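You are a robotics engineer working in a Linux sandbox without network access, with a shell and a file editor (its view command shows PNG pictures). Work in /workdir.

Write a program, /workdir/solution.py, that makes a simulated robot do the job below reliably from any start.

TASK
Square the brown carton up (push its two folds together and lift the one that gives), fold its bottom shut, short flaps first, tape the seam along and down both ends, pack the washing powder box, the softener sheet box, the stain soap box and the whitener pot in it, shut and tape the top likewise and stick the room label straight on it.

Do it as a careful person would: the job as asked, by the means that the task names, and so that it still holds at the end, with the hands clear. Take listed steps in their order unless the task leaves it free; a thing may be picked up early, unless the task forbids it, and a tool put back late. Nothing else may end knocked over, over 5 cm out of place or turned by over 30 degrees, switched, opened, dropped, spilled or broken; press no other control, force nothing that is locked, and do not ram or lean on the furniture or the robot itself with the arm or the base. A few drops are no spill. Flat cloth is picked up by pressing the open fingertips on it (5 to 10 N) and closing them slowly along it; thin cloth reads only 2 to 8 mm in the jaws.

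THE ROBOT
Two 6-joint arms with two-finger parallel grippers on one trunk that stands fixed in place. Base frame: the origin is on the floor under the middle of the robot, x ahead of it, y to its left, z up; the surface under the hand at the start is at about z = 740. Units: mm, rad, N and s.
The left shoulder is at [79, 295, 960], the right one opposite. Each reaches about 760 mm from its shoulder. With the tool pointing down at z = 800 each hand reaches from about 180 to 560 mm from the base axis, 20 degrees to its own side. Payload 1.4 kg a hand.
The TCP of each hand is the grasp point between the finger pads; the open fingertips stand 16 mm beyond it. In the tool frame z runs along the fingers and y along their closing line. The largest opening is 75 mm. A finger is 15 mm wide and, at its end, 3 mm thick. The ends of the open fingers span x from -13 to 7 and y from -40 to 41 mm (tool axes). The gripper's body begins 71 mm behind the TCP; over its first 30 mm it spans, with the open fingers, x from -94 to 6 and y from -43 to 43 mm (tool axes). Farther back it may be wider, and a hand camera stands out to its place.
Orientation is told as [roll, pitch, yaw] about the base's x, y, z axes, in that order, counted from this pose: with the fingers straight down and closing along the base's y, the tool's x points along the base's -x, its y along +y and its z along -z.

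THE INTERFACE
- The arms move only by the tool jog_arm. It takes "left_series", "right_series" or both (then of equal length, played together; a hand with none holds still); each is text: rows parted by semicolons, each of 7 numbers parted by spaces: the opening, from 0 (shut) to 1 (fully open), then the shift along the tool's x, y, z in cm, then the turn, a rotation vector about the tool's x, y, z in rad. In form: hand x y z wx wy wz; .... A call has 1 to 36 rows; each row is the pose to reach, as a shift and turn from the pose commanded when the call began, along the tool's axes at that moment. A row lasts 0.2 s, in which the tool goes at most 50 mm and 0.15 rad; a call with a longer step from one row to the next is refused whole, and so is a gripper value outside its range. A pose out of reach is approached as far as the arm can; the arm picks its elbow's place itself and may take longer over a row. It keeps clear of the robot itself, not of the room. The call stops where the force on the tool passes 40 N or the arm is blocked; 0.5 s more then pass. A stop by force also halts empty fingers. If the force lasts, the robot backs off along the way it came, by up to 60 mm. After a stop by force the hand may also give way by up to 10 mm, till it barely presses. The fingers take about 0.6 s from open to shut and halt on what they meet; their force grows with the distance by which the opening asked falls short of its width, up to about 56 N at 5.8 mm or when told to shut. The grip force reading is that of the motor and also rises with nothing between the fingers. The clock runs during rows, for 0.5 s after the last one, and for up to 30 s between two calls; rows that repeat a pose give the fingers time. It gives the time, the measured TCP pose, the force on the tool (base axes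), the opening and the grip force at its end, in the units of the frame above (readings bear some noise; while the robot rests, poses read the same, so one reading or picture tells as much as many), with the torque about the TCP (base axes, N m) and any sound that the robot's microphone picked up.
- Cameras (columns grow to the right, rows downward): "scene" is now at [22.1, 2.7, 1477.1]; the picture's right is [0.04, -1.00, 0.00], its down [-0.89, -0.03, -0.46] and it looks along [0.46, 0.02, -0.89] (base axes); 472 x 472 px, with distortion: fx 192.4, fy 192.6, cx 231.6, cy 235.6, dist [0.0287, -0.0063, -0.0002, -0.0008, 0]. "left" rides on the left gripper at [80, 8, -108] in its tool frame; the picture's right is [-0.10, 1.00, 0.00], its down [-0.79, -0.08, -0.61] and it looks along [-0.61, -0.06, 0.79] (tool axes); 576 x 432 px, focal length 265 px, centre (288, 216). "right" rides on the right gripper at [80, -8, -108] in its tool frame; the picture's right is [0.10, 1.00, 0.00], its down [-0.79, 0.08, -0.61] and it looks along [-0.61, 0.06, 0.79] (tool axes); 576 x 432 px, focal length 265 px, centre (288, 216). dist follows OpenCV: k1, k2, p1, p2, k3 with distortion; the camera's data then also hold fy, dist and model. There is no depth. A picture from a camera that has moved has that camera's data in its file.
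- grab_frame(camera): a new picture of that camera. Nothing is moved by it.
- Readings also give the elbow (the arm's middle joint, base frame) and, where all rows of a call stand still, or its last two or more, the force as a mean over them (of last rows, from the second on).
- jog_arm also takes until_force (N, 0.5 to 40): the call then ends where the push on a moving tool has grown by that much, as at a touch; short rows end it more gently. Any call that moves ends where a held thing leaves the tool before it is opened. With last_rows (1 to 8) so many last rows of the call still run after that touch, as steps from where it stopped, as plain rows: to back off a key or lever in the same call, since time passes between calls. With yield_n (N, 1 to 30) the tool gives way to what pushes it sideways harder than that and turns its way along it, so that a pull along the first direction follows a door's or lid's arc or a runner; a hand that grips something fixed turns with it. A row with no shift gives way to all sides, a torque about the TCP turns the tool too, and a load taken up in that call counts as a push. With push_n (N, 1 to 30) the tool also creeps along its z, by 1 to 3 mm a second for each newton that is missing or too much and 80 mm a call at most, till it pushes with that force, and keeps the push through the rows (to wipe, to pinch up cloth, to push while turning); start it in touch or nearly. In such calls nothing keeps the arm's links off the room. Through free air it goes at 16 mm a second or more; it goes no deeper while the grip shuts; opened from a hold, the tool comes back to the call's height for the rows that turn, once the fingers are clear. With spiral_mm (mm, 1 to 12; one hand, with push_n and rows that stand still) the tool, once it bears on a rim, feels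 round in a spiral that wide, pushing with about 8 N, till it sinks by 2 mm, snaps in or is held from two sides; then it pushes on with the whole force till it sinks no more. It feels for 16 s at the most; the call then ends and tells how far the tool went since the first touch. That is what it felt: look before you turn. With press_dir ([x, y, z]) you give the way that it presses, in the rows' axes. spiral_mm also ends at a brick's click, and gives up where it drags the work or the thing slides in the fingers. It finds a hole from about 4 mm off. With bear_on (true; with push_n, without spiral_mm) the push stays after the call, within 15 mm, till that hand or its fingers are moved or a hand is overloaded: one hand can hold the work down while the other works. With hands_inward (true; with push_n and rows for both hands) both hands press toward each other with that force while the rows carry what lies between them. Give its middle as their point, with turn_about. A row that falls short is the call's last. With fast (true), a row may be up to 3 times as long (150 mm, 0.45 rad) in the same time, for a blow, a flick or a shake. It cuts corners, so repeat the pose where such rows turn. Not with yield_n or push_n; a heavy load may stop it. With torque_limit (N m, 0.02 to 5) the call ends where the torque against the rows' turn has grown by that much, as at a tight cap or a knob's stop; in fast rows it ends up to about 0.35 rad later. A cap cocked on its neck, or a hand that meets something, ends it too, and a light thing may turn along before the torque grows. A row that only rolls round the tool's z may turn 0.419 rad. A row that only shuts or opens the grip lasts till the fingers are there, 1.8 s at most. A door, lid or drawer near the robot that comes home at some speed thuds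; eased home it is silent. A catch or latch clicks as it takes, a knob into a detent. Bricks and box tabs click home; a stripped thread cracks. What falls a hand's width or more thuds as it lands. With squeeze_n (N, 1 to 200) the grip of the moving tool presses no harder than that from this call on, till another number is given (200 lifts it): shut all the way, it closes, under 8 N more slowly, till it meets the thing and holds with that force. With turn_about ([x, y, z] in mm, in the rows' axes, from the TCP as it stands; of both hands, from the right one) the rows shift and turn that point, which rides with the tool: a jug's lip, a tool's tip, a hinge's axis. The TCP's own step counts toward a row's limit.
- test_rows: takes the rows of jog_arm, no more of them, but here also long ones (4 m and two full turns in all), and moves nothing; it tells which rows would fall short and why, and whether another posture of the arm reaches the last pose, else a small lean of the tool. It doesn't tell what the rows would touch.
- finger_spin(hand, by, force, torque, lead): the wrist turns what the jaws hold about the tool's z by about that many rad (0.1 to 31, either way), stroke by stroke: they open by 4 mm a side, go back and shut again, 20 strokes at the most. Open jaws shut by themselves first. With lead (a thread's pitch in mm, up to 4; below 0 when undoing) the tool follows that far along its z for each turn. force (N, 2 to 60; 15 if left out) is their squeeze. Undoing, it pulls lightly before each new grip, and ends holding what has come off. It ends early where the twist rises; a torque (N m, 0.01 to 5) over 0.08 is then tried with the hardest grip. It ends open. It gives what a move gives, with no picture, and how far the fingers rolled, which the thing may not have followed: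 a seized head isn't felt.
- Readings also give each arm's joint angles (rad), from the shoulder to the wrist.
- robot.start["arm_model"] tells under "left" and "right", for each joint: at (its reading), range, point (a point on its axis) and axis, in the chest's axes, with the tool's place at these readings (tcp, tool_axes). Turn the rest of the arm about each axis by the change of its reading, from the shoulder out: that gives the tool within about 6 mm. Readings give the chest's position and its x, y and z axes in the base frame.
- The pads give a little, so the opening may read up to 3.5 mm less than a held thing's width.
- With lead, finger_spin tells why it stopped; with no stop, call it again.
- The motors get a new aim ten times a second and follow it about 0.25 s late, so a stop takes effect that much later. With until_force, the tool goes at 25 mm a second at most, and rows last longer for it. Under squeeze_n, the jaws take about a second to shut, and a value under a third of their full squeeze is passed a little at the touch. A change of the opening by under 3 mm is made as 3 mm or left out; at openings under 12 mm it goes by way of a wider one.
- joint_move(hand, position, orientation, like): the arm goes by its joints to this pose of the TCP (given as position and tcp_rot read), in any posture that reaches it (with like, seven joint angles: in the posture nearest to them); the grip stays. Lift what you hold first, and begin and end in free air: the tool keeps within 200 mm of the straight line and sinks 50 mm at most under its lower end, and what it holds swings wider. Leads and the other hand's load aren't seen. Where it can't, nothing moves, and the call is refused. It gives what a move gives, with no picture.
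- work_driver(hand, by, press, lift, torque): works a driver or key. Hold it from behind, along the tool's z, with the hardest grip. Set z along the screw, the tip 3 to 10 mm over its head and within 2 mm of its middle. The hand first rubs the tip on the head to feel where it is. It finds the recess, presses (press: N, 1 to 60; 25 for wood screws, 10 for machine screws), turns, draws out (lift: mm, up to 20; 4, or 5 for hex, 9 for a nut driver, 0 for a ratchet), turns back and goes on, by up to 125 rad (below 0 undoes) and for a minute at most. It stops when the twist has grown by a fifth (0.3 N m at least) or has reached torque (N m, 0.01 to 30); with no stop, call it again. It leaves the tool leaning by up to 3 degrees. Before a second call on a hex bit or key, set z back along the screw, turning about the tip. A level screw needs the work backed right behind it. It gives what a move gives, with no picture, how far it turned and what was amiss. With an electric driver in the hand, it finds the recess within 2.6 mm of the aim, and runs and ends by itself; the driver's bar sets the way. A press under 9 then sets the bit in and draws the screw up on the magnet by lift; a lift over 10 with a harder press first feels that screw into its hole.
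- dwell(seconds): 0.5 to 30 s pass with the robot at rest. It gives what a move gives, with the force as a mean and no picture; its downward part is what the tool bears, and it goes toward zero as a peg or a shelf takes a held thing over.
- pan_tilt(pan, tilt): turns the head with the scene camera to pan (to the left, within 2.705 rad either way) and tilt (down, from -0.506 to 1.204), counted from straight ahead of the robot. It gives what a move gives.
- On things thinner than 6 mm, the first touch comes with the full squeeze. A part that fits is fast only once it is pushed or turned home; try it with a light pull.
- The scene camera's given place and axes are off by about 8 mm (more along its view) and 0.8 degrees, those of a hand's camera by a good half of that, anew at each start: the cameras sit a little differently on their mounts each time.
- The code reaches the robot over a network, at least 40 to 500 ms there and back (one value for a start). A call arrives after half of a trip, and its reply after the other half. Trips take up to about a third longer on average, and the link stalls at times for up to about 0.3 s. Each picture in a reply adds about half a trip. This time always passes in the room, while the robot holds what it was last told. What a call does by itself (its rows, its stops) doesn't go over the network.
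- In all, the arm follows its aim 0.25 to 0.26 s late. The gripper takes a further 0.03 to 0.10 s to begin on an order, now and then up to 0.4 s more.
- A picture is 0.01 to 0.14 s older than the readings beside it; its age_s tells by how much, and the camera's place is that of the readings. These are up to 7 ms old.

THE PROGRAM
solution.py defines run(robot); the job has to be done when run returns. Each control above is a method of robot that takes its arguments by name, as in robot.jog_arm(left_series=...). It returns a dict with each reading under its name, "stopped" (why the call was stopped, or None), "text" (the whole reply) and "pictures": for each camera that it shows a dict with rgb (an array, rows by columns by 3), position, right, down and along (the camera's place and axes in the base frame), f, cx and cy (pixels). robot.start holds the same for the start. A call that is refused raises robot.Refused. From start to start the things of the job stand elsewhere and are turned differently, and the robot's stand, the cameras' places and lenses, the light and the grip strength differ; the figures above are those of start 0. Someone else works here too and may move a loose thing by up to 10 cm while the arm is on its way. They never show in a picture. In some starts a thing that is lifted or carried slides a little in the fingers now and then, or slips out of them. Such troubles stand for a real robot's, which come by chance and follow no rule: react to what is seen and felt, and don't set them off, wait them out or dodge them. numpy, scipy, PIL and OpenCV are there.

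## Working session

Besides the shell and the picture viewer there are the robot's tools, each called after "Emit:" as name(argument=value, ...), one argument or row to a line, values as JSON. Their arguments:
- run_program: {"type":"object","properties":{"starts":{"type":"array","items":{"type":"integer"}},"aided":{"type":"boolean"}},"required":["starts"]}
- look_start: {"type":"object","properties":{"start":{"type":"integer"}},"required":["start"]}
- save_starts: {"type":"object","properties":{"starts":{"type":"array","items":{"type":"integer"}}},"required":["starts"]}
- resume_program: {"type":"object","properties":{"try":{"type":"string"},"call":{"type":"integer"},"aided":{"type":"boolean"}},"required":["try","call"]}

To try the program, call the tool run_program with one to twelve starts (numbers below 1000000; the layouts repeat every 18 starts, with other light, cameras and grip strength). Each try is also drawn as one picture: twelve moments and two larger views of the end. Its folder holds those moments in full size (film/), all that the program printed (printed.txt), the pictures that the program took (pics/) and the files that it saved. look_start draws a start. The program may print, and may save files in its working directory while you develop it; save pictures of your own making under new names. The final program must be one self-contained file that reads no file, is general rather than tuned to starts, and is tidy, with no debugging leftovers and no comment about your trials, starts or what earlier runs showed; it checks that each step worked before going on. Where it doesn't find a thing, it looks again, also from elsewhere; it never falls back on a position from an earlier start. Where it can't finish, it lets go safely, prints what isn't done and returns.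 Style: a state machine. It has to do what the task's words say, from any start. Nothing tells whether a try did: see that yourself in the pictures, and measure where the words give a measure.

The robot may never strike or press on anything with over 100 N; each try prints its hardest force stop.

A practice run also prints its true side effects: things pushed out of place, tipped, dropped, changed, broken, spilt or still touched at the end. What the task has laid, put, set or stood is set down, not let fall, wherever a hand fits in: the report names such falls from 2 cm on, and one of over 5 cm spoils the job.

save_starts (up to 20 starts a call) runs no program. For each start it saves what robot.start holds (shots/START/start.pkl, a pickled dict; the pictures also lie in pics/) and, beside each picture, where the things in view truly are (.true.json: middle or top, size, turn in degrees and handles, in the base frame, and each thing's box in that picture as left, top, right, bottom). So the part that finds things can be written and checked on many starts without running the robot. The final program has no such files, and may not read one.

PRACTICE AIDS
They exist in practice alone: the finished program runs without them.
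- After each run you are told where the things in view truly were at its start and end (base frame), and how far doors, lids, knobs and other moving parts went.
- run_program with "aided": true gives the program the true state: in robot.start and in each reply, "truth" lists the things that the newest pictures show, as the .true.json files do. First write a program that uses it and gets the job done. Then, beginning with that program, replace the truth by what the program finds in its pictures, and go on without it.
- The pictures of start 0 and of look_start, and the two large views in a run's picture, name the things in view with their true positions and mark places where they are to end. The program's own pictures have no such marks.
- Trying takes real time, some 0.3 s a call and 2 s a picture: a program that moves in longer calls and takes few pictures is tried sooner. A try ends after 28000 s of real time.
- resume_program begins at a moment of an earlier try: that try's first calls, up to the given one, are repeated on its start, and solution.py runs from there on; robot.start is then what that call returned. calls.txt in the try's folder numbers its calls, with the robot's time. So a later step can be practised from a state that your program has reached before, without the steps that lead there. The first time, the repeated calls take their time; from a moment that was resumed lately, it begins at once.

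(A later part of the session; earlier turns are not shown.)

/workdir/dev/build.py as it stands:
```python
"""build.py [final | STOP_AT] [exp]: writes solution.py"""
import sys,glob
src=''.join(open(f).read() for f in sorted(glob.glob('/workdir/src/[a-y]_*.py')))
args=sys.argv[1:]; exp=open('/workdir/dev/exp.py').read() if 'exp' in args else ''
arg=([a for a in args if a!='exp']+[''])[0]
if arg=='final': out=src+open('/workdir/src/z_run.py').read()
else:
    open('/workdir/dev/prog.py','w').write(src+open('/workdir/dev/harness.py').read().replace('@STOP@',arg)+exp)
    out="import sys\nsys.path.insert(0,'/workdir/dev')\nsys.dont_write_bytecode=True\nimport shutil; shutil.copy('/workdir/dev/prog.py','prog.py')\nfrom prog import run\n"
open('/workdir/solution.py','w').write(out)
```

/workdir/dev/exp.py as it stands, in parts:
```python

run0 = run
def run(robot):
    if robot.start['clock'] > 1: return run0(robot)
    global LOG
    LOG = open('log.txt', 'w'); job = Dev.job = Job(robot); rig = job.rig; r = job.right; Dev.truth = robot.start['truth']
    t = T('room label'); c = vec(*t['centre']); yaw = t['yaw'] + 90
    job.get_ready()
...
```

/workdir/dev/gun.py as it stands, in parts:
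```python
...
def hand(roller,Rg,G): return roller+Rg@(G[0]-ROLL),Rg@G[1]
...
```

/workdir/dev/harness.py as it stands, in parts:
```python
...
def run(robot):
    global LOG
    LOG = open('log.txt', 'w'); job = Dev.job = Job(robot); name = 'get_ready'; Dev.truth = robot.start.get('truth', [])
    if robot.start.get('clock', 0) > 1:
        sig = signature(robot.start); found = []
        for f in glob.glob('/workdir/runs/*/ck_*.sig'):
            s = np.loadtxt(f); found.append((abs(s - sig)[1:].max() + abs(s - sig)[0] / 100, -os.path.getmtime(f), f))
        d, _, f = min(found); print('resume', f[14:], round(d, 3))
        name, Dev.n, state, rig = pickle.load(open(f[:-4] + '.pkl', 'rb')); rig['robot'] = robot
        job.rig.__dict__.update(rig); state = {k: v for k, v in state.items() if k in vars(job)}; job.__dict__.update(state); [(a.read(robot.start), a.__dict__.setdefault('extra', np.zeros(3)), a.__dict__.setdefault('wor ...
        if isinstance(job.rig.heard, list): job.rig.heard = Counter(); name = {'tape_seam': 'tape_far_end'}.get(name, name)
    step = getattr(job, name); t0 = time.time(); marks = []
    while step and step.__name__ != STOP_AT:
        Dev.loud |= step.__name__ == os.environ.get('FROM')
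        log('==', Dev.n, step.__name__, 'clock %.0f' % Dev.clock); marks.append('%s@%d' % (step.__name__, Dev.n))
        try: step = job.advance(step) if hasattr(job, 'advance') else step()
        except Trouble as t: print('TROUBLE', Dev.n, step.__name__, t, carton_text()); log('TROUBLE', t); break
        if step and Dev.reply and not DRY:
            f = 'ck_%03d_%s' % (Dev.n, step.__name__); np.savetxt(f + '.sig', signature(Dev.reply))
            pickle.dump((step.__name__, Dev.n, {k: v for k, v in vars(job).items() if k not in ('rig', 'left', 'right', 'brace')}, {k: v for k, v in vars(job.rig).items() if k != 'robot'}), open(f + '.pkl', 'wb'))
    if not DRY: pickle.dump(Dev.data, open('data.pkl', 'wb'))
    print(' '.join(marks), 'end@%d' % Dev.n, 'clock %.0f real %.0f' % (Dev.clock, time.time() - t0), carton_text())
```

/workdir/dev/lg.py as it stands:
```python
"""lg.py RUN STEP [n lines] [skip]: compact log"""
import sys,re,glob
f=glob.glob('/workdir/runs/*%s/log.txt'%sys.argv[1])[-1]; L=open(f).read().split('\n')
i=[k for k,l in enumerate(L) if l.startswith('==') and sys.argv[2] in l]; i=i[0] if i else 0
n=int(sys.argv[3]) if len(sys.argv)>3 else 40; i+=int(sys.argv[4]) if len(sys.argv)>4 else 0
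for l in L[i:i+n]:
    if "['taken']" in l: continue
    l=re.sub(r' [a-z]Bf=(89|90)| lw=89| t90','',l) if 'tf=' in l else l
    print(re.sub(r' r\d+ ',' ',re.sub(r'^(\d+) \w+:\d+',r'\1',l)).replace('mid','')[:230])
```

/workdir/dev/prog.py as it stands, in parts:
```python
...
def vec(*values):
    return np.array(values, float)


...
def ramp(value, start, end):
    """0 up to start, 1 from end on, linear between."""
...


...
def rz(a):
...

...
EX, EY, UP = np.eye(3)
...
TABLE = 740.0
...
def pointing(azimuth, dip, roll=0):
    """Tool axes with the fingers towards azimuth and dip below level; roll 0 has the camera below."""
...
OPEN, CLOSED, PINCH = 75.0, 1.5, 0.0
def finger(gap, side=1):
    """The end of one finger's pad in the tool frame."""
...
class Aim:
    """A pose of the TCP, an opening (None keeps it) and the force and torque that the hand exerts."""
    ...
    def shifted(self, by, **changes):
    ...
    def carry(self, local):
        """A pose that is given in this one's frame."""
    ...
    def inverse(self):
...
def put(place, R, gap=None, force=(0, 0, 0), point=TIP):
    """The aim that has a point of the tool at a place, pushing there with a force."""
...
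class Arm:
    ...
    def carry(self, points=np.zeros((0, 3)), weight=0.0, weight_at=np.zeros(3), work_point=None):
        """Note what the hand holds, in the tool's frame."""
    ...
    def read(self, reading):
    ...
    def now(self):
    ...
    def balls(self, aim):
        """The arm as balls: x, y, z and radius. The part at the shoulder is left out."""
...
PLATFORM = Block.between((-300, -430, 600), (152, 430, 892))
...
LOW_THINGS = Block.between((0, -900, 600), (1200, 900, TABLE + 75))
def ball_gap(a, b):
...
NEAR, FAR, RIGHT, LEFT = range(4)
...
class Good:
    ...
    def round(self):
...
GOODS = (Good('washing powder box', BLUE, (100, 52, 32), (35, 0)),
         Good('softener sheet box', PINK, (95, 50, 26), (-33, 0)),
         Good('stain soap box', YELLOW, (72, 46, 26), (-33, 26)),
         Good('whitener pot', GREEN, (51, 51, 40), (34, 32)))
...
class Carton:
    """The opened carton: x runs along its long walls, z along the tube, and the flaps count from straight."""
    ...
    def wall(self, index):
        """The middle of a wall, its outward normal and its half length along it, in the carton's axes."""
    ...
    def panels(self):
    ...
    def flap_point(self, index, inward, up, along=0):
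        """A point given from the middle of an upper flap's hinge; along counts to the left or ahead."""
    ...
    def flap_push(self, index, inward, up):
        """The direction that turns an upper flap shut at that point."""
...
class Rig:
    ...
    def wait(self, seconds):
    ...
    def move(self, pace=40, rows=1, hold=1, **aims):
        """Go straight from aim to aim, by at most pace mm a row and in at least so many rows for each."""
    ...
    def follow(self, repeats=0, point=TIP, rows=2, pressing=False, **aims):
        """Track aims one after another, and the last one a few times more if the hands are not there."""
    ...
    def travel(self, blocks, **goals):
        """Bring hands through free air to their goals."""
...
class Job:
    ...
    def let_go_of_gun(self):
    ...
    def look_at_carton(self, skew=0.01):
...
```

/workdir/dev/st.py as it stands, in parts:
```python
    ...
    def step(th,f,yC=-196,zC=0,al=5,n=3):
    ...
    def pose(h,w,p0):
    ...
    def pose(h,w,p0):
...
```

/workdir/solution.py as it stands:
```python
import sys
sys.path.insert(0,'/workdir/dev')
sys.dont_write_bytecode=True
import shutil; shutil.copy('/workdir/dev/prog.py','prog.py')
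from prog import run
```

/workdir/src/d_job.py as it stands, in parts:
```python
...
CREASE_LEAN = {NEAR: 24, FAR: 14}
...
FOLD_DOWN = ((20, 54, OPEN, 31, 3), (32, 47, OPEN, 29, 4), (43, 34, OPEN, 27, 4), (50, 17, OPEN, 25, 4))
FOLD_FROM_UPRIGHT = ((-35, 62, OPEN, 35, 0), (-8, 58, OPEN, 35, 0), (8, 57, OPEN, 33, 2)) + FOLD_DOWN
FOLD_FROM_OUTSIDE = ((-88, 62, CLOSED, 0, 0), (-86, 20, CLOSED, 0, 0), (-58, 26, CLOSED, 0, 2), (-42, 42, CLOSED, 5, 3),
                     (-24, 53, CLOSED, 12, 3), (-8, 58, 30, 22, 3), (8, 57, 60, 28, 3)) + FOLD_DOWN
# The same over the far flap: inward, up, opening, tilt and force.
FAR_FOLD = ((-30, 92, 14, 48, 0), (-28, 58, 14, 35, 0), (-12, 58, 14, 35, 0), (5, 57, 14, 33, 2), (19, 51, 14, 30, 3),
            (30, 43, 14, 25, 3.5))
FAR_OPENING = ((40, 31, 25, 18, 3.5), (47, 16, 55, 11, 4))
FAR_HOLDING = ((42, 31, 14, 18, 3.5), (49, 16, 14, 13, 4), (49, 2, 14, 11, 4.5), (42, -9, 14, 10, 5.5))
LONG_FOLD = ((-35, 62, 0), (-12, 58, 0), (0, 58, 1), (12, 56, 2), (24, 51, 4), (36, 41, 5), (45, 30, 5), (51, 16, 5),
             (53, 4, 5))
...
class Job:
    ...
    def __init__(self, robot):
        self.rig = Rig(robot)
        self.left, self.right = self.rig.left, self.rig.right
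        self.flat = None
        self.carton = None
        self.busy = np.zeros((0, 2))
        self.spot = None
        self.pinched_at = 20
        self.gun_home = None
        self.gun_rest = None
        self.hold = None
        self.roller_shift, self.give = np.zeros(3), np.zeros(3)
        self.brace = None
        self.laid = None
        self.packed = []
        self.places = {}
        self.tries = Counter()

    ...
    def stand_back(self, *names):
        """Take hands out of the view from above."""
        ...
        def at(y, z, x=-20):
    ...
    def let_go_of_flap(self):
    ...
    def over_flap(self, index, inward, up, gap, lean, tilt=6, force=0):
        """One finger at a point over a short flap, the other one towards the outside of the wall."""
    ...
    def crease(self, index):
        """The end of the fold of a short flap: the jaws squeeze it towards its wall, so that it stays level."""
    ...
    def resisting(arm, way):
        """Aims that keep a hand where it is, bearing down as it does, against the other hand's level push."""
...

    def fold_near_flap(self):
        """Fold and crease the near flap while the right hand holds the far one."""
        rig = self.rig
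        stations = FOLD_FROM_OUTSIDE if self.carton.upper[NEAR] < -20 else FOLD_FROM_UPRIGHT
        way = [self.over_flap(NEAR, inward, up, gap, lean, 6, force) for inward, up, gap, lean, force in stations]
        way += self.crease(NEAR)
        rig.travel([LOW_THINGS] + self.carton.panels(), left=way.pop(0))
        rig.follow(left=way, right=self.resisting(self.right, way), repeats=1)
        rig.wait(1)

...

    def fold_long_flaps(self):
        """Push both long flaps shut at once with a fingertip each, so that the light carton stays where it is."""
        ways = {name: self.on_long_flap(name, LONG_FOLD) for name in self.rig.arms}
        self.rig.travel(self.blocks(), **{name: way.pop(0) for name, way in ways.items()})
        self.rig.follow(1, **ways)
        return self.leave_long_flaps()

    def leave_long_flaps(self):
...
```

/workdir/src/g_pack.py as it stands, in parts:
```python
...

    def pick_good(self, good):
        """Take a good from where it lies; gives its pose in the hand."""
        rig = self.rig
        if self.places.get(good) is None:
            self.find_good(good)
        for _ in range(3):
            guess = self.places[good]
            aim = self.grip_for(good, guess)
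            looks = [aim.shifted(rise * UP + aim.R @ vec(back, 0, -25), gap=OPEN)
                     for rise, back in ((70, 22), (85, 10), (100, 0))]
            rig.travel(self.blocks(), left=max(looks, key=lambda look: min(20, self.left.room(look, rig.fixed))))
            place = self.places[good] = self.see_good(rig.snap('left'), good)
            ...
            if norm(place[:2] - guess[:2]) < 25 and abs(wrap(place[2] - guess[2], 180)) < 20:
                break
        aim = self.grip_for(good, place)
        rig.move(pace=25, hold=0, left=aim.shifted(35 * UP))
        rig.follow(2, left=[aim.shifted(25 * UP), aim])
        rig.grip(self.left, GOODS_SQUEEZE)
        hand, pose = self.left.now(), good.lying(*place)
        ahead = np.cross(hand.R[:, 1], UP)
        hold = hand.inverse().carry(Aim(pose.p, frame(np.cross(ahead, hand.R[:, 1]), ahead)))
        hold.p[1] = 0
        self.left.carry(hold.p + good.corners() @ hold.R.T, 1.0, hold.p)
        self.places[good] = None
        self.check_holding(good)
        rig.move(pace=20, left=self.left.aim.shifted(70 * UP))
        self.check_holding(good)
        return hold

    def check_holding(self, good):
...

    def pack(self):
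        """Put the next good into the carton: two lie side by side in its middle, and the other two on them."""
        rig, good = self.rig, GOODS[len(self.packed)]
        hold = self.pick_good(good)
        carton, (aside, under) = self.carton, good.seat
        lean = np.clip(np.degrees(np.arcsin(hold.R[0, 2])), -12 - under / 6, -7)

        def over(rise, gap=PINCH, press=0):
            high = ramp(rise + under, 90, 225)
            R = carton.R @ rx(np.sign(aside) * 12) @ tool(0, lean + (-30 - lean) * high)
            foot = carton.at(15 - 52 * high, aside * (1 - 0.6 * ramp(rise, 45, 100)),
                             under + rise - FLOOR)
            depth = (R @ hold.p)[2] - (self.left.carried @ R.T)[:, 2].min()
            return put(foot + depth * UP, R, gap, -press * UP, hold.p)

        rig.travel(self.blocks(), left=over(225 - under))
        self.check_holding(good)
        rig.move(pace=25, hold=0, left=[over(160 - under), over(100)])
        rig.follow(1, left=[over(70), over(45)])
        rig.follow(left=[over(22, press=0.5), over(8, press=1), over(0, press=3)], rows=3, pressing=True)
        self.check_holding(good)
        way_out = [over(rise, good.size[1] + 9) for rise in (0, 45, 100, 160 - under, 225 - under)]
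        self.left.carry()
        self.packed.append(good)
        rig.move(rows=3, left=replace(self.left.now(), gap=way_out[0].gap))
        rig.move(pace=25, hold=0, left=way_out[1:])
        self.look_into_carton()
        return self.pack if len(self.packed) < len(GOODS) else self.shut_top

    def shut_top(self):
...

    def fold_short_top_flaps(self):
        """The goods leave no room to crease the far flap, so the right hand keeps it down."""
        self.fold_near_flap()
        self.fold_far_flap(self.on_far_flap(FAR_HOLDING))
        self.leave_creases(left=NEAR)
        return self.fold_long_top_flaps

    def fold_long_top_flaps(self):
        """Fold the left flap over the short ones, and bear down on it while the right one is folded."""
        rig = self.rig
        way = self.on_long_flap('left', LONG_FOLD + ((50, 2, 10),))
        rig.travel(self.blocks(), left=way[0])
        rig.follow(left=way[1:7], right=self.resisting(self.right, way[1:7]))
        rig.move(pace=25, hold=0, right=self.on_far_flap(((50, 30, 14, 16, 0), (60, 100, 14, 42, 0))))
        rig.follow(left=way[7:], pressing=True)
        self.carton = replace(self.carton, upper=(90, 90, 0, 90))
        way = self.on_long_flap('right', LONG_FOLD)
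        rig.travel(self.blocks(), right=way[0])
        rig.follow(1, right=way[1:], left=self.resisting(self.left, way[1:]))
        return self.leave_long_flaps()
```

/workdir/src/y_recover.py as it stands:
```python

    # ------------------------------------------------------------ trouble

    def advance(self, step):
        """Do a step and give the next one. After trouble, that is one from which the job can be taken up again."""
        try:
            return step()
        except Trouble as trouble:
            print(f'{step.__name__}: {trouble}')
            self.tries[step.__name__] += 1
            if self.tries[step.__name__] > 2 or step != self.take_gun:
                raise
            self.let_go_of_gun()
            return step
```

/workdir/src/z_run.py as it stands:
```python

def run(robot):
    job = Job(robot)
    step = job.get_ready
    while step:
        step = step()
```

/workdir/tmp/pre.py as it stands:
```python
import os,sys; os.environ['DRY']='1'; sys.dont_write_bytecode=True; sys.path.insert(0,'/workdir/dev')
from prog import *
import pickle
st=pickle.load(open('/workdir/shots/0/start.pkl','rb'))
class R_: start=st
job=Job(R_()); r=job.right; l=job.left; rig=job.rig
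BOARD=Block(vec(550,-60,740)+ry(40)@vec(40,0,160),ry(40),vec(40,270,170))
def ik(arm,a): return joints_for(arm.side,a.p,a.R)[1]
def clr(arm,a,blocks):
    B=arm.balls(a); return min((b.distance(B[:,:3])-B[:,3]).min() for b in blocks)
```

Emit:
resume_program(
  try="104_start4",
  call=285,
  aided=true,
)

```text
start 4: the program ran to its end; ended at 594 s after 35 calls; force stops 0; side effects: none; picture: runs/111_start4/film.png
truly, at the start (base frame, mm): brown carton middle [338.0, -48.0, 742.0], turned -110.0 degrees; washing powder box middle [328.0, 229.0, 760.0], turned 9.0 degrees; brown carton inside top [299.0, -34.0, 818.0], turned -110.0 degrees; softener sheet box middle [315.0, 313.0, 757.0], turned 9.0 degrees; stain soap box middle [259.0, 397.0, 757.0], turned 9.0 degrees; whitener pot middle [344.0, 410.0, 764.0], turned 9.0 degrees; room label middle [580.0, -457.0, 815.0], turned -79.0 degrees; brown carton left wall middle [350.0, -15.0, 748.0], turned to 2.0 degrees (shut 90.0, open 0.0); brown carton back wall middle [287.0, -189.0, 751.0], turned to 178.0 degrees (shut 90.0, open 0.0); brown carton front bottom flap middle [257.0, -19.0, 742.0], turned to 0.0 degrees (shut 90.0, open 0.0); brown carton left bottom flap middle [273.0, 13.0, 748.0], turned to 0.0 degrees (shut 90.0, open 0.0); brown carton front top flap middle [419.0, -78.0, 742.0], turned to 0.0 degrees (shut 90.0, open 0.0); brown carton left top flap middle [428.0, -43.0, 748.0], turned to 0.0 degrees (shut 90.0, open 0.0); brown carton back bottom flap middle [206.0, -160.0, 751.0], turned to 0.0 degrees (shut 90.0, open 0.0); brown carton back top flap middle [368.0, -219.0, 751.0], turned to 0.0 degrees (shut 90.0, open 0.0); goods tray middle [315.0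, 316.0, 746.0], turned 9.0 degrees
truly, at the end (base frame, mm): brown carton middle [422.0, 55.0, 790.0], turned -14.0 degrees; washing powder box middle [433.0, 11.0, 763.0], turned -19.0 degrees; brown carton inside top [404.0, -19.0, 748.0], turned -14.0 degrees; softener sheet box middle [334.0, 314.0, 757.0], turned 11.0 degrees; stain soap box middle [259.0, 397.0, 757.0], turned 9.0 degrees; whitener pot middle [344.0, 410.0, 764.0], turned 9.0 degrees; room label middle [580.0, -457.0, 815.0], turned -79.0 degrees; goods tray middle [315.0, 316.0, 746.0], turned 9.0 degrees; red tape gun middle [345.0, -448.0, 769.0], turned 47.0 degrees; brown carton front top flap middle [422.0, 55.0, 876.0], turned to 0.3 degrees (shut 90.0, open 0.0); brown carton left top flap middle [265.0, 13.0, 855.0], turned to -57.1 degrees (shut 90.0, open 0.0); brown carton front bottom flap middle [413.0, 18.0, 742.0], turned to 90.2 degrees (shut 90.0, open 0.0); brown carton left bottom flap middle [333.0, -2.0, 746.0], turned to 89.9 degrees (shut 90.0, open 0.0); brown carton back bottom flap middle [397.0, -58.0, 742.0], turned to 90.2 degrees (shut 90.0, open 0.0); brown carton right bottom flap middle [476.0, -37.0, 746.0], turned to 89.9 degrees (shut 90.0, open 0.0); brown carton right top flap middle [516.0, -46.0, 872.0], turned to -3.5 degrees (shut 90.0, open 0.0)
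truly, parts that move: brown carton left wall turns from 90 (shut) to 0 (open) degrees: 2 at the start, 2 to 89 on the way, 89 at the end; brown carton back wall turns from 90 (shut) to 0 (open) degrees: 178 at the start, 91 to 178 on the way, 91 at the end; brown carton front bottom flap turns from 90 (shut) to 0 (open) degrees: 0 at the start, 0 to 90.2 on the way, 90.2 at the end; brown carton left bottom flap turns from 90 (shut) to 0 (open) degrees: 0 at the start, 0 to 90 on the way, 89.9 at the end; brown carton front top flap turns from 90 (shut) to 0 (open) degrees: 0 at the start, 0 to 0.3 on the way, 0.3 at the end; brown carton left top flap turns from 90 (shut) to 0 (open) degrees: 0 at the start, -57.2 to 0 on the way, -57.1 at the end; brown carton back bottom flap turns from 90 (shut) to 0 (open) degrees: 0 at the start, 0 to 90.3 on the way, 90.2 at the end; brown carton back top flap turns from 90 (shut) to 0 (open) degrees: 0 at the start, 0 to 0.9 on the way, 0.9 at the end
resume 104_start4/ck_285_pack.sig 0.005
pack: the softener sheet box is not in the hand
TROUBLE 320 pack the softener sheet box is not in the hand F(422,55,790) y-14 t90 bBf=90 fBf=90 lBf=89 ltf=-57 rBf=89 rtf=-3
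pack@285 pack@310 end@320 clock 594 real 73 F(422,55,790) y-14 t90 bBf=90 fBf=90 lBf=89 ltf=-57 rBf=89 rtf=-3
```

```bash
cd /workdir && tail -9 runs/111_start4/log.txt | cut -c1-150
```

```text
313 pick_good:1814 l[305,324,788] e[-5,-1,-1] r1 w72 F3 F(422,55,790) R(514,-46,790) y-14 t90 bBf=90 fBf=90 lBf=89 ltf=-57 lw=89 rBf=89
314 pick_good:1815 l[308,325,778] e[-2,0,-1] r1 w72 F4 F(422,55,790) R(514,-46,790) y-14 t90 bBf=90 fBf=90 lBf=89 ltf=-57 lw=89 rBf=89
315 pick_good:1815 l[306,325,754] e[-6,0,-1] r1 w72 F3 F(422,55,790) R(514,-46,790) y-14 t90 bBf=90 fBf=90 lBf=89 ltf=-57 lw=89 rBf=89
316 pick_good:1815 l[314,325,754] e[-1,1,0] r0 w72 F5 F(422,55,790) R(514,-46,790) y-14 t90 bBf=90 fBf=90 lBf=89 ltf=-57 lw=89 rBf=89
317 pick_good:1815 l[310,325,754] e[-2,0,-1] r1 w72 F5 F(422,55,790) R(514,-46,790) y-14 t90 bBf=90 fBf=90 lBf=89 ltf=-57 lw=89 rBf=89
318 pick_good:1816 l[310,325,754] e[-2,0,0] r0 w49 F5 F(422,55,790) R(514,-46,790) y-14 t90 bBf=90 fBf=90 lBf=89 ltf=-57 lw=89 rBf=89
  # 319 ['stopped in row 5 (left hand): the held thing left the tool; the commanded pose is now the measured one']
320 pick_good:1824 l[314,325,826] e[1,0,2] r0 w11 F3 F(422,55,790) y-14 t90 bBf=90 fBf=90 lBf=89 ltf=-57 rBf=89 rtf=-3
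TROUBLE the softener sheet box is not in the hand
```

```bash
cd /workdir && python - <<'EOF'
p='src/g_pack.py'; s=open(p).read()
s=s.replace('''    def pick_good(self, good):
        """Take a good from where it lies; gives its pose in the hand."""
        rig = self.rig
''','''    def pick_good(self):
        """Take the next good from where it lies."""
        rig, good = self.rig, GOODS[len(self.packed)]
''')
s=s.replace("""        hold = hand.inverse().carry(Aim(pose.p""","""        self.good_hold = hold = hand.inverse().carry(Aim(pose.p""")
s=s.replace("""        self.check_holding(good)
        return hold
""","""        self.check_holding(good)
        return self.stow_good
""")
s=s.replace('''    def pack(self):
        """Put the next good into the carton: two lie side by side in its middle, and the other two on them."""
        rig, good = self.rig, GOODS[len(self.packed)]
        hold = self.pick_good(good)
''','''    def stow_good(self):
        """Put the good into the carton: two lie side by side out of the near flap's way, and two on them."""
        rig, good, hold = self.rig, GOODS[len(self.packed)], self.good_hold
''')
s=s.replace("return self.pack if len","return self.pick_good if len")
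open(p,'w').write(s)
p='src/f_turn.py'; s=open(p).read()
s=s.replace("return self.pack\n","return self.pick_good\n")
open(p,'w').write(s)
p='src/d_job.py'; s=open(p).read()
s=s.replace("        self.packed = []\n","        self.packed = []\n        self.good_hold = None\n")
open(p,'w').write(s)
open('src/y_recover.py','w').write('''
    # ------------------------------------------------------------ trouble

    def advance(self, step):
        """Do a step and give the next one. After trouble, that is one from which the job can be taken up again."""
        remedies = {self.take_gun: self.retake_gun, self.pick_good: self.pick_again}
        try:
            return step()
        except Trouble as trouble:
            print(f'{step.__name__}: {trouble}')
            self.tries[step.__name__] += 1
            if self.tries[step.__name__] > 5 or step not in remedies:
                raise
            return remedies[step]

    def retake_gun(self):
        self.let_go_of_gun()
        return self.take_gun

    def pick_again(self):
        self.left.carry()
        self.rig.move(rows=3, left=replace(self.left.now(), gap=OPEN))
        self.rig.move(left=self.left.aim.shifted(max(0, TABLE + 130 - self.left.aim.p[2]) * UP))
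        self.places[GOODS[len(self.packed)]] = None
        return self.pick_good
''')
p='dev/harness.py'; s=open(p).read()
s=s.replace("    step = getattr(job, name);","    step = getattr(job, {'pack': 'pick_good'}.get(name, name));")
open(p,'w').write(s)
EOF
cat dev/stubs.py; python dev/build.py && FROM=pick_good python dev/dry2.py 4 | tail -2
```

```text
GUNS={0:(320,-430,-10),1:(457,-474,4),6:(399,-333,8),12:(341,-372,-3),4:(348,-452,10),2:(300,-474,-17),3:(475,-340,17),5:(300,-335,17)}
def find_gun(s): return vec(*GUNS[int(n)]) if s.gun_rest is None else s.gun_rest
Job.find_gun=find_gun
_pl=Rig.play
def play2(s,steps):
    _pl(s,steps)
    if s.right.aim.gap==0 and caller().startswith(('grip_gun','drag_gun','take_gun','tape','lay_','hover','roll','press_on','ease','return_g')): s.right.width=22
Rig.play=play2
_st=Job.steer
def steer(s,place,push=np.zeros(3),tilt=None,rows=2):
    r=_st(s,place,push,tilt,rows)
    if tilt and tilt>=54 and place[0]<-100: s.rig.heard['snap']+=1
    s.laid=r
    return r
Job.steer=steer
View.light=lambda s,p: float(p[:,2].min()>955)

def see_good(s,view,g):
    t=TR.get(g.name); return vec(*t['centre'][:2],wrap(t['yaw']+(90 if g.size[0]==72 else 0),180))
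Job.see_good=see_good; Job.check_holding=lambda s,g:None
    tape_seam:1616 arms 53
get_ready@0 calibrate@5 place_flat@39 open_carton@48 stand_up@74 square_up@81 fold_short_flaps@91 fold_long_flaps@125 take_gun@138 tape_far_end@156 tape_seam@175 tape_near_end@201 lay_gun_down@218 tip_over@224 turn_upright@245 bend_near_flap_out@252 pick_good@269 stow_good@279 pick_good@291 stow_good@298 pick_good@310 stow_good@317 pick_good@329 stow_good@336 shut_top@348 fold_short_top_flaps@356 fold_long_top_flaps@389 take_gun@413 tape_far_end@421 tape_seam@439 tape_near_end@465 lay_gun_down@482 return_gun@488 end@498 clock 958 real 10  
```

Emit:
resume_program(
  try="111_start4",
  call=310,
  aided=true,
)

```text
start 4: the program ran to its end; ended at 775 s after 120 calls; force stops 0; side effects: kit carton back top is still touched; picture: runs/112_start4/film.png
truly, at the start (base frame, mm): brown carton middle [338.0, -48.0, 742.0], turned -110.0 degrees; washing powder box middle [328.0, 229.0, 760.0], turned 9.0 degrees; brown carton inside top [299.0, -34.0, 818.0], turned -110.0 degrees; softener sheet box middle [315.0, 313.0, 757.0], turned 9.0 degrees; stain soap box middle [259.0, 397.0, 757.0], turned 9.0 degrees; whitener pot middle [344.0, 410.0, 764.0], turned 9.0 degrees; room label middle [580.0, -457.0, 815.0], turned -79.0 degrees; brown carton left wall middle [350.0, -15.0, 748.0], turned to 2.0 degrees (shut 90.0, open 0.0); brown carton back wall middle [287.0, -189.0, 751.0], turned to 178.0 degrees (shut 90.0, open 0.0); brown carton front bottom flap middle [257.0, -19.0, 742.0], turned to 0.0 degrees (shut 90.0, open 0.0); brown carton left bottom flap middle [273.0, 13.0, 748.0], turned to 0.0 degrees (shut 90.0, open 0.0); brown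 carton front top flap middle [419.0, -78.0, 742.0], turned to 0.0 degrees (shut 90.0, open 0.0); brown carton left top flap middle [428.0, -43.0, 748.0], turned to 0.0 degrees (shut 90.0, open 0.0); brown carton back bottom flap middle [206.0, -160.0, 751.0], turned to 0.0 degrees (shut 90.0, open 0.0); brown carton back top flap middle [368.0, -219.0, 751.0], turned to 0.0 degrees (shut 90.0, open 0.0); goods tray middle [315.0, 316.0, 746.0], turned 9.0 degrees
truly, at the end (base frame, mm): brown carton middle [393.0, 5.0, 790.0], turned 9.0 degrees; washing powder box middle [416.0, -31.0, 762.0], turned 3.0 degrees; softener sheet box middle [414.0, -104.0, 760.0], turned 10.0 degrees; stain soap box middle [431.0, -103.0, 786.0], turned 99.0 degrees; whitener pot middle [411.0, -35.0, 798.0], turned 37.0 degrees; room label middle [580.0, -457.0, 815.0], turned -79.0 degrees; brown carton back top flap middle [418.0, -145.0, 876.0], turned to 1.8 degrees (shut 90.0, open 0.0); brown carton left top flap middle [333.0, -81.0, 836.0], turned to 87.6 degrees (shut 90.0, open 0.0); brown carton front bottom flap middle [399.0, -33.0, 742.0], turned to 90.0 degrees (shut 90.0, open 0.0); brown carton front top flap middle [393.0, 5.0, 876.0], turned to -0.2 degrees (shut 90.0, open 0.0); brown carton left bottom flap middle [333.0, -81.0, 745.0], turned to 89.7 degrees (shut 90.0, open 0.0); brown carton left wall middle [295.0, -88.0, 790.0], turned to 89.0 degrees (shut 90.0, open 0.0); brown carton back wall middle [419.0, -147.0, 790.0], turned to 91.0 degrees (shut 90.0, open 0.0); brown carton right top flap middle [484.0, -59.0, 854.0], turned to 58.4 degrees (shut 90.0, open 0.0); brown carton back bottom flap middle [413.0, -109.0, 742.0], turned to 90.0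 degrees (shut 90.0, open 0.0); brown carton right bottom flap middle [479.0, -60.0, 745.0], turned to 89.7 degrees (shut 90.0, open 0.0)
truly, parts that move: brown carton left wall turns from 90 (shut) to 0 (open) degrees: 2 at the start, 2 to 89 on the way, 89 at the end; brown carton back wall turns from 90 (shut) to 0 (open) degrees: 178 at the start, 91 to 178 on the way, 91 at the end; brown carton front bottom flap turns from 90 (shut) to 0 (open) degrees: 0 at the start, 0 to 90.2 on the way, 90 at the end; brown carton left bottom flap turns from 90 (shut) to 0 (open) degrees: 0 at the start, 0 to 90 on the way, 89.7 at the end; brown carton front top flap turns from 90 (shut) to 0 (open) degrees: 0 at the start, -4.9 to 4.5 on the way, -0.2 at the end; brown carton left top flap turns from 90 (shut) to 0 (open) degrees: 0 at the start, -57.2 to 149.8 on the way, 87.6 at the end; brown carton back bottom flap turns from 90 (shut) to 0 (open) degrees: 0 at the start, 0 to 90.3 on the way, 90 at the end; brown carton back top flap turns from 90 (shut) to 0 (open) degrees: 0 at the start, 0 to 1.8 on the way, 1.8 at the end
resume 111_start4/ck_310_pack.sig 0.007
fold_long_top_flaps: something is in the way of a hand
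TROUBLE 430 fold_long_top_flaps something is in the way of a hand mid(406,-71,790) y9 t90 bBf=90 fBf=90 lBf=89 ltf=87 lw=89 rBf=89 rtf=58
pick_good@310 stow_good@319 pick_good@332 stow_good@341 pick_good@353 stow_good@361 shut_top@373 fold_short_top_flaps@382 fold_long_top_flaps@417 end@430 clock 775 real 302 mid(406,-71,790) y9 t90 bBf=90 fBf=90 lBf=89 ltf=87 lw=89 rBf=89 rtf=58
```

```bash
cd /workdir && python dev/lg.py 112_start4 fold_short_top_flaps 60 16| cut -c1-190; python dev/lg.py 112_start4 fold_long_top_flaps 30 | cut -c1-190
```

```text
398 l[319,66,794] e[-6,6,-8] w40 F2 r[524,-22,886] e[3,-1,0] w3 F11 (403,-15,790) y-15 ltf=134 rtf=-7
399 l[315,68,796] e[-7,9,-11] w26 F3 r[525,-22,886] e[6,-1,0] w3 F11 (405,-16,790) y-15 ltf=149 rtf=-6
400 l[315,67,798] e[-7,10,-11] w26 F7 r[525,-22,887] e[8,-2,0] w3 F11 (405,-16,790) y-15 ltf=149 rtf=-6
401 dwell  (405,-16,790) y-15 ltf=148 rtf=-6
402 r[522,-21,884] e[-3,1,-3] w30 F7 (405,-16,790) y-15 ltf=148 rtf=-5
403 r[522,-87,926] e[7,-3,-3] w30 F3 (405,-16,790) y-15 ltf=148 rtf=-5
404 r[533,-66,904] e[-1,0,5] w14 F10 (405,-16,790) y-15 ltf=147 rtf=-5
405 r[527,-65,900] e[9,-3,0] w14 F11 l[314,66,798] e[-8,9,-10] w26 F7 (405,-16,790) y-15 ltf=147
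406 r[504,-62,897] e[7,-5,-2] w13 F11 l[315,67,799] e[-6,9,-9] w26 F7 (404,-17,790) y-16 ltf=147 rtf=16
407 r[486,-59,889] e[5,-6,-4] w13 F9 l[316,68,799] e[-5,10,-9] w26 F8 (403,-18,790) y-17 ltf=146 rtf=30
408 r[475,-60,889] e[4,-9,1] w13 F8 l[316,67,800] e[-4,10,-8] w26 F5 (400,-21,790) y-19 ltf=146 rtf=36
409 r[461,-56,873] e[1,-7,0] w13 F8 l[315,67,799] e[-5,10,-7] w26 F2 (400,-21,790) y-19 ltf=146 rtf=55
410 r[453,-54,857] e[-1,-4,-1] w13 F8 l[314,66,799] e[-5,9,-7] w26 F2 (399,-21,790) y-19 ltf=146 rtf=72
411 r[451,-54,842] e[-5,-1,-3] w14 F9 l[313,67,798] e[-6,10,-7] w26 F3 (399,-21,790) y-19 ltf=146 rtf=86
412 r[456,-56,827] e[-10,2,-7] w14 F9 l[313,67,798] e[-7,10,-8] w26 F3 (399,-21,790) y-19 ltf=147 rtf=100
413 r[460,-60,830] e[-10,1,-8] w14 F11 l[313,67,798] e[-8,10,-8] w26 F3 (399,-21,790) y-19 ltf=147 rtf=98
414 l[322,61,795] e[4,-2,3] w75 F4 (399,-21,790) y-19 ltf=114 rtf=98
415 l[320,50,917] e[5,4,-1] w75 F6 (399,-21,790) y-19 ltf=87 rtf=98
   fit see_carto:1233 [ -5.4 -13.7  -3.8   0. ] 58 / 67 (399,-21,790) y-19 ltf=87 rtf=98
   seen [397.5 -16.5 792. ] yaw -18.8 corner 90.0 [90,90,0,0] wash[427,9,762]y-24t3 soft[392,-55,760]y-17t0 stai[407,-62,786]y71t0 whit[421,8,798]y10t3
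== 417 fold_long_top_flaps clock 752
418 l[404,97,899] e[0,1,-3] w2 F4 (399,-21,790) y-19 ltf=87 rtf=98
419 l[396,76,894] e[-1,2,-4] w2 F5 r[459,-61,828] e[-11,0,-9] w13 F6 (399,-21,790) y-19 ltf=87 rtf=99
420 l[394,65,895] e[1,4,-5] w2 F5 r[459,-60,828] e[-12,1,-10] w14 F10 (395,-26,790) y-16 ftf=4 ltf=87 rtf=101
421 l[385,48,897] e[-3,-1,-3] w2 F6 r[461,-58,830] e[-10,3,-9] w14 F11 (390,-40,790) y-7 ftf=4 ltf=87 rtf=98
422 l[378,44,878] e[-9,5,-16] w2 F8 r[463,-57,830] e[-8,5,-9] w14 F4 (394,-47,790) y-3 ltf=87 rtf=97
423 l[365,35,860] e[-22,9,-33] w2 F8 r[464,-57,829] e[-5,7,-11] w14 F7 (401,-57,790) y2 ftf=-4 ltf=87 rtf=97
424 l[369,26,856] e[-24,13,-38] w2 F8 r[462,-62,828] e[-5,5,-12] w13 F10 (405,-65,790) y6 ftf=-4 ltf=87 rtf=97
425 r[441,-62,937] e[-1,-5,-5] w14 F9 (405,-65,790) y6 ltf=87 rtf=58
426 l[372,18,847] e[-26,14,-39] w2 F7 (406,-70,790) y9 ltf=87 rtf=58
427 l[376,18,833] e[-23,20,-41] w2 F8 (405,-71,790) y9 ltf=87 rtf=58
428 l[354,34,799] e[-46,37,-73] w2 F3 (406,-71,790) y9 ltf=87 rtf=58
429 r[362,-116,909] e[-1,3,7] w1 F5 (406,-71,790) y9 ltf=87 rtf=58
430 r[368,-96,904] e[-2,1,6] w1 F8 l[329,51,753] e[-54,46,-75] w2 F3 (406,-71,790) y9 ltf=87 rtf=58
TROUBLE something is in the way of a hand

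== 417 fold_long_top_flaps clock 752
418 l[404,97,899] e[0,1,-3] w2 F4 (399,-21,790) y-19 ltf=87 rtf=98
419 l[396,76,894] e[-1,2,-4] w2 F5 r[459,-61,828] e[-11,0,-9] w13 F6 (399,-21,790) y-19 ltf=87 rtf=99
420 l[394,65,895] e[1,4,-5] w2 F5 r[459,-60,828] e[-12,1,-10] w14 F10 (395,-26,790) y-16 ftf=4 ltf=87 rtf=101
421 l[385,48,897] e[-3,-1,-3] w2 F6 r[461,-58,830] e[-10,3,-9] w14 F11 (390,-40,790) y-7 ftf=4 ltf=87 rtf=98
422 l[378,44,878] e[-9,5,-16] w2 F8 r[463,-57,830] e[-8,5,-9] w14 F4 (394,-47,790) y-3 ltf=87 rtf=97
423 l[365,35,860] e[-22,9,-33] w2 F8 r[464,-57,829] e[-5,7,-11] w14 F7 (401,-57,790) y2 ftf=-4 ltf=87 rtf=97
424 l[369,26,856] e[-24,13,-38] w2 F8 r[462,-62,828] e[-5,5,-12] w13 F10 (405,-65,790) y6 ftf=-4 ltf=87 rtf=97
425 r[441,-62,937] e[-1,-5,-5] w14 F9 (405,-65,790) y6 ltf=87 rtf=58
426 l[372,18,847] e[-26,14,-39] w2 F7 (406,-70,790) y9 ltf=87 rtf=58
427 l[376,18,833] e[-23,20,-41] w2 F8 (405,-71,790) y9 ltf=87 rtf=58
428 l[354,34,799] e[-46,37,-73] w2 F3 (406,-71,790) y9 ltf=87 rtf=58
429 r[362,-116,909] e[-1,3,7] w1 F5 (406,-71,790) y9 ltf=87 rtf=58
430 r[368,-96,904] e[-2,1,6] w1 F8 l[329,51,753] e[-54,46,-75] w2 F3 (406,-71,790) y9 ltf=87 rtf=58
TROUBLE something is in the way of a hand
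```

```bash
cd /workdir && python - <<'EOF'
p='src/d_job.py'; s=open(p).read()
a=s.index("    def fold_near_flap(self):"); b=s.index("    def fold_long_flaps(self):")
s=s[:a]+'''    def fold_near_flap(self, stations, ending):
        """Fold the near flap while the right hand holds the far one."""
        rig = self.rig
        way = [self.over_flap(NEAR, inward, up, gap, lean, 6, force) for inward, up, gap, lean, force in stations]
        way += ending
        rig.travel([LOW_THINGS] + self.carton.panels(), left=way.pop(0))
        rig.follow(left=way, right=self.resisting(self.right, way), repeats=1)
        rig.wait(1)

    def fold_far_flap(self):
        """Let go of the far flap, and fold and crease it while the left hand holds the carton."""
        rig = self.rig
        way = [self.over_flap(FAR, inward, up, gap, 15, tilt, force) for inward, up, gap, tilt, force in FAR_FOLD]
        way += self.crease(FAR)
        self.let_go_of_flap()
        rig.move(right=way[:2])
        way = [replace(aim, gap=min(aim.gap, before.gap)) for before, aim in zip(way[1:], way[2:])]
        rig.follow(right=way, left=self.resisting(self.left, way), repeats=1)
        rig.wait(8)

    def leave_short_flaps(self, near_rest):
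        ends, depth = dict(left=NEAR, right=FAR), dict(left=-33 if near_rest == 90 else -9, right=-33)
        self.rig.move(rows=4, **{name: self.over_flap(index, 43, depth[name], OPEN, CREASE_LEAN[index])
                                 for name, index in ends.items()})
        self.rig.move(pace=25, hold=0, **{name: [self.over_flap(index, 53, 25, OPEN, CREASE_LEAN[index]),
                                                 self.over_flap(index, 70, 95, OPEN, CREASE_LEAN[index] + 3, 42)]
                                          for name, index in ends.items()})
        self.carton = replace(self.carton, upper=(near_rest, 90, 0, 0))
        self.stand_back()
        self.look_at_carton(8)

    def fold_short_flaps(self):
        self.fold_near_flap(FOLD_FROM_UPRIGHT, self.crease(NEAR))
        self.fold_far_flap()
        self.leave_short_flaps(90)
        return self.fold_long_flaps

    def on_long_flap(self, name, stations):
        """A fingertip at points over the long flap on that hand's side."""
        carton, index = self.carton, LEFT if name == 'left' else RIGHT
        return [put(carton.flap_point(index, inward, up, -45 * bool(self.packed)),
                    pointing(carton.yaw / 2 - 75 * self.rig.arms[name].side, 18 + 12 * ramp(inward, 0, 50)), CLOSED,
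                    force * carton.flap_push(index, inward, up)) for inward, up, force in stations]

'''+s[b:]
s=s.replace("""            (30, 43, 14, 25, 3.5))
FAR_OPENING = ((40, 31, 25, 18, 3.5), (47, 16, 55, 11, 4))
FAR_HOLDING = ((42, 31, 14, 18, 3.5), (49, 16, 14, 13, 4), (49, 2, 14, 11, 4.5), (42, -9, 14, 10, 5.5))
""","""            (30, 43, 14, 25, 3.5), (40, 31, 25, 18, 3.5), (47, 16, 55, 11, 4))
""")
s=s.replace("""(-24, 53, CLOSED, 12, 3), (-8, 58, 30, 22, 3), (8, 57, 60, 28, 3)) + FOLD_DOWN
""","""(-24, 53, CLOSED, 12, 3), (-8, 58, 30, 22, 3), (8, 57, 60, 28, 3)) + FOLD_DOWN
NEAR_HOLDING = ((50, 0, OPEN, 24, 4), (46, -9, 64, 24, 5), (44, -9, 53, 24, 5))
""")
open(p,'w').write(s)
p='src/g_pack.py'; s=open(p).read()
s=s.replace("foot = carton.at(15 - 52 * high,","foot = carton.at(-14 - 23 * high,").replace("out of the near flap's way","out of the far flap's way")
a=s.index("    def fold_short_top_flaps(self):")
s=s[:a]+'''    def fold_short_top_flaps(self):
        """The goods leave no room to crease the near flap, which therefore springs back part of the way."""
        self.fold_near_flap(FOLD_FROM_OUTSIDE + NEAR_HOLDING, [])
        self.fold_far_flap()
        self.leave_short_flaps(58)
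        return self.fold_long_top_flaps

    def straddle(self, inward, up, gap, force=0):
        """One left finger at a point over the near flap, the other one outside the left wall."""
        carton = self.carton
        return put(carton.flap_point(NEAR, inward, up, 22 + (OPEN - gap) / 5), pointing(carton.yaw - 8, 30), gap,
                   -force * UP, finger(gap, -1))

    def fold_long_top_flaps(self):
        """Fold the long flaps one by one. The other hand keeps what is folded down and the carton in its place."""
        rig = self.rig
        way = self.on_long_flap('right', LONG_FOLD + ((50, 2, 12),))
        rig.travel([LOW_THINGS] + self.carton.panels(), left=self.straddle(20, 95, OPEN), right=way.pop(0))
        rig.move(pace=25, hold=0, left=self.straddle(34, 40, OPEN))
        rig.follow(left=[self.straddle(*station) for station in
                         ((34, 22, OPEN, 2), (36, 6, OPEN, 5), (36, -7, OPEN, 7), (36, -7, 54, 7))])
        rig.follow(right=way[:-1], left=self.resisting(self.left, way[:-1]))
        rig.follow(right=way[-1:], pressing=True)
        rig.move(pace=25, hold=0, left=[self.straddle(34, 12, 66), self.straddle(20, 95, 66)])
        self.carton = replace(self.carton, upper=(90, 90, 90, 0))
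        way = self.on_long_flap('left', LONG_FOLD)
        rig.travel([LOW_THINGS] + self.carton.panels(), left=way.pop(0))
        rig.follow(1, left=way, right=self.resisting(self.right, way))
        return self.leave_long_flaps()
'''
open(p,'w').write(s)
EOF
python dev/build.py && BOX=1 FROM=shut_top python dev/dry2.py 4 | grep -v "tape_\|hover\|roll\|press_on\|ease"; cat > tmp/q1.py <<'EOF'
exec(open('/workdir/tmp/pre.py').read())
for cx,cy,yaw in ((402,-15,-19),(388,-15,-12),(395,25,-25),(415,-60,-12)):
    job.carton=c=Carton(vec(cx,cy,792),rz(yaw),upper=(100,90,0,0)); job.packed=[1]
    o=[]
    for st in ((20,95,OPEN),(34,40,OPEN),(36,-7,OPEN),(36,-7,54)):
        a=job.straddle(*st); o.append('ik %.2f pl %d'%(ik(l,a),clr(l,a,[PLATFORM])))
    way=job.on_long_flap('right',LONG_FOLD); wl=job.on_long_flap('left',LONG_FOLD)
    print(cx,cy,yaw,o,[round(ball_gap(l.balls(a),r.balls(w))) for w in way],'ik %.2f %.2f'%(min(ik(r,w) for w in way),min(ik(l,w) for w in wl)),round(min(clr(r,w,[PLATFORM]) for w in way)),round(min(clr(l,w,[PLATFORM]) for w in wl)))
print([((a.at(finger(54,s))-c.centre)@c.R).round() for s in (1,-1)])
EOF
python tmp/q1.py
```

```text
    plan take_uppe:1245 ['right'] spare -2
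    stand_bac:1122 l box 0
    fold_long:1888 l box 1
    fold_long:1890 r box 3; l box 1
    fold_long:1890 r box 0; l box 1
    fold_long:1890 r box 0; l box 1
    fold_long:1890 r box 0; l box 1
    fold_long:1890 r box 1; l box 1
    fold_long:1890 r box 0; l box 1; arms 50
    fold_long:1890 r box 4; l box 1; arms 44
    fold_long:1890 r box 0; l box 1; arms 41
    fold_long:1891 r box 0; arms 42
    fold_long:1892 arms 42
    fold_long:1896 l box 2; r box 0
    fold_long:1896 l box 0; r box 0
    fold_long:1896 l box 0; r box 0
    fold_long:1896 l box 0; r box 0
    fold_long:1896 l box 0; r box 0
    fold_long:1896 l box 0; r box 0; arms 45
    fold_long:1896 l box 0; r box 0; arms 34
    fold_long:1896 l box 0; r box 0; arms 29
    leave_lon:1387 l box 0; arms 41
402 -15 -19 ['ik 0.50 pl 37', 'ik 0.41 pl 42', 'ik 0.34 pl 44', 'ik 0.35 pl 41'] [123, 103, 92, 81, 70, 60, 50, 44, 41] ik 0.22 0.34 94 151
388 -15 -12 ['ik 0.52 pl 17', 'ik 0.41 pl 11', 'ik 0.34 pl 13', 'ik 0.36 pl 11'] [123, 103, 92, 81, 70, 60, 51, 44, 41] ik 0.25 0.40 98 138
395 25 -25 ['ik 0.41 pl 46', 'ik 0.30 pl 52', 'ik 0.23 pl 54', 'ik 0.22 pl 50'] [124, 103, 92, 81, 70, 60, 50, 44, 41] ik 0.19 0.28 70 150
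415 -60 -12 ['ik 0.70 pl 33', 'ik 0.61 pl 38', 'ik 0.56 pl 40', 'ik 0.57 pl 38'] [123, 103, 92, 81, 70, 60, 51, 44, 41] ik 0.37 0.49 123 148
[array([-65.,  80.,  41.]), array([-72.,  26.,  41.])]
```

```bash
cd /workdir && sed -i 's/-45 \* bool(self.packed)/-38 * bool(self.packed)/' src/d_job.py && python dev/build.py
```

```text
(no output)
```

Emit:
resume_program(
  try="104_start4",
  call=285,
  aided=true,
)

```text
start 4: the program ran to its end; ended at 777 s after 148 calls; force stops 0; side effects: kit carton is still touched; kit carton left top is still touched; kit carton back top is still touched; kit carton front top is still touched; picture: runs/113_start4/film.png
truly, at the start (base frame, mm): brown carton middle [338.0, -48.0, 742.0], turned -110.0 degrees; washing powder box middle [328.0, 229.0, 760.0], turned 9.0 degrees; brown carton inside top [299.0, -34.0, 818.0], turned -110.0 degrees; softener sheet box middle [315.0, 313.0, 757.0], turned 9.0 degrees; stain soap box middle [259.0, 397.0, 757.0], turned 9.0 degrees; whitener pot middle [344.0, 410.0, 764.0], turned 9.0 degrees; room label middle [580.0, -457.0, 815.0], turned -79.0 degrees; brown carton left wall middle [350.0, -15.0, 748.0], turned to 2.0 degrees (shut 90.0, open 0.0); brown carton back wall middle [287.0, -189.0, 751.0], turned to 178.0 degrees (shut 90.0, open 0.0); brown carton front bottom flap middle [257.0, -19.0, 742.0], turned to 0.0 degrees (shut 90.0, open 0.0); brown carton left bottom flap middle [273.0, 13.0, 748.0], turned to 0.0 degrees (shut 90.0, open 0.0); brown carton front top flap middle [419.0, -78.0, 742.0], turned to 0.0 degrees (shut 90.0, open 0.0); brown carton left top flap middle [428.0, -43.0, 748.0], turned to 0.0 degrees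 (shut 90.0, open 0.0); brown carton back bottom flap middle [206.0, -160.0, 751.0], turned to 0.0 degrees (shut 90.0, open 0.0); brown carton back top flap middle [368.0, -219.0, 751.0], turned to 0.0 degrees (shut 90.0, open 0.0); goods tray middle [315.0, 316.0, 746.0], turned 9.0 degrees
truly, at the end (base frame, mm): brown carton middle [440.0, 88.0, 790.0], turned -34.0 degrees; washing powder box middle [413.0, 57.0, 763.0], turned -36.0 degrees; brown carton inside top [398.0, 24.0, 748.0], turned -34.0 degrees; softener sheet box middle [374.0, -2.0, 760.0], turned -33.0 degrees; stain soap box middle [381.0, -1.0, 786.0], turned 56.0 degrees; whitener pot middle [412.0, 58.0, 799.0], turned -5.0 degrees; room label middle [580.0, -457.0, 815.0], turned -79.0 degrees; brown carton back top flap middle [360.0, -38.0, 876.0], turned to 6.5 degrees (shut 90.0, open 0.0); brown carton left top flap middle [335.0, 66.0, 819.0], turned to 112.8 degrees (shut 90.0, open 0.0); brown carton left wall middle [306.0, 85.0, 790.0], turned to 89.0 degrees (shut 90.0, open 0.0); brown carton back wall middle [357.0, -41.0, 790.0], turned to 91.0 degrees (shut 90.0, open 0.0); brown carton front top flap middle [440.0, 87.0, 876.0], turned to 2.2 degrees (shut 90.0, open 0.0); brown carton left bottom flap middle [338.0, 65.0, 745.0], turned to 89.7 degrees (shut 90.0, open 0.0); brown carton front bottom flap middle [419.0, 56.0, 742.0], turned to 90.0 degrees (shut 90.0, open 0.0); brown carton back bottom flap middle [379.0, -9.0, 742.0], turned to 90.0 degrees (shut 90.0, open 0.0); brown carton right top flap middle [460.0, -18.0, 832.0], turned to 93.0 degrees (shut 90.0, open 0.0)
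truly, parts that move: brown carton left wall turns from 90 (shut) to 0 (open) degrees: 2 at the start, 2 to 89 on the way, 89 at the end; brown carton back wall turns from 90 (shut) to 0 (open) degrees: 178 at the start, 91 to 178 on the way, 91 at the end; brown carton front bottom flap turns from 90 (shut) to 0 (open) degrees: 0 at the start, 0 to 90.2 on the way, 90 at the end; brown carton left bottom flap turns from 90 (shut) to 0 (open) degrees: 0 at the start, 0 to 90 on the way, 89.7 at the end; brown carton front top flap turns from 90 (shut) to 0 (open) degrees: 0 at the start, -1.5 to 2.2 on the way, 2.2 at the end; brown carton left top flap turns from 90 (shut) to 0 (open) degrees: 0 at the start, -57.2 to 113.1 on the way, 112.8 at the end; brown carton back bottom flap turns from 90 (shut) to 0 (open) degrees: 0 at the start, 0 to 90.3 on the way, 90 at the end; brown carton back top flap turns from 90 (shut) to 0 (open) degrees: 0 at the start, 0 to 13.5 on the way, 6.5 at the end
resume 104_start4/ck_285_pack.sig 0.005
fold_long_top_flaps: something is in the way of a hand
TROUBLE 433 fold_long_top_flaps something is in the way of a hand mid(398,23,790) y-34 t90 bBf=90 btf=6 fBf=90 lBf=89 ltf=112 lw=89 rtf=93
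pick_good@285 stow_good@297 pick_good@309 stow_good@317 pick_good@329 stow_good@338 pick_good@351 stow_good@360 shut_top@373 fold_short_top_flaps@382 fold_long_top_flaps@422 end@433 clock 777 real 334 mid(398,23,790) y-34 t90 bBf=90 btf=6 fBf=90 lBf=89 ltf=112 lw=89 rtf=93
```

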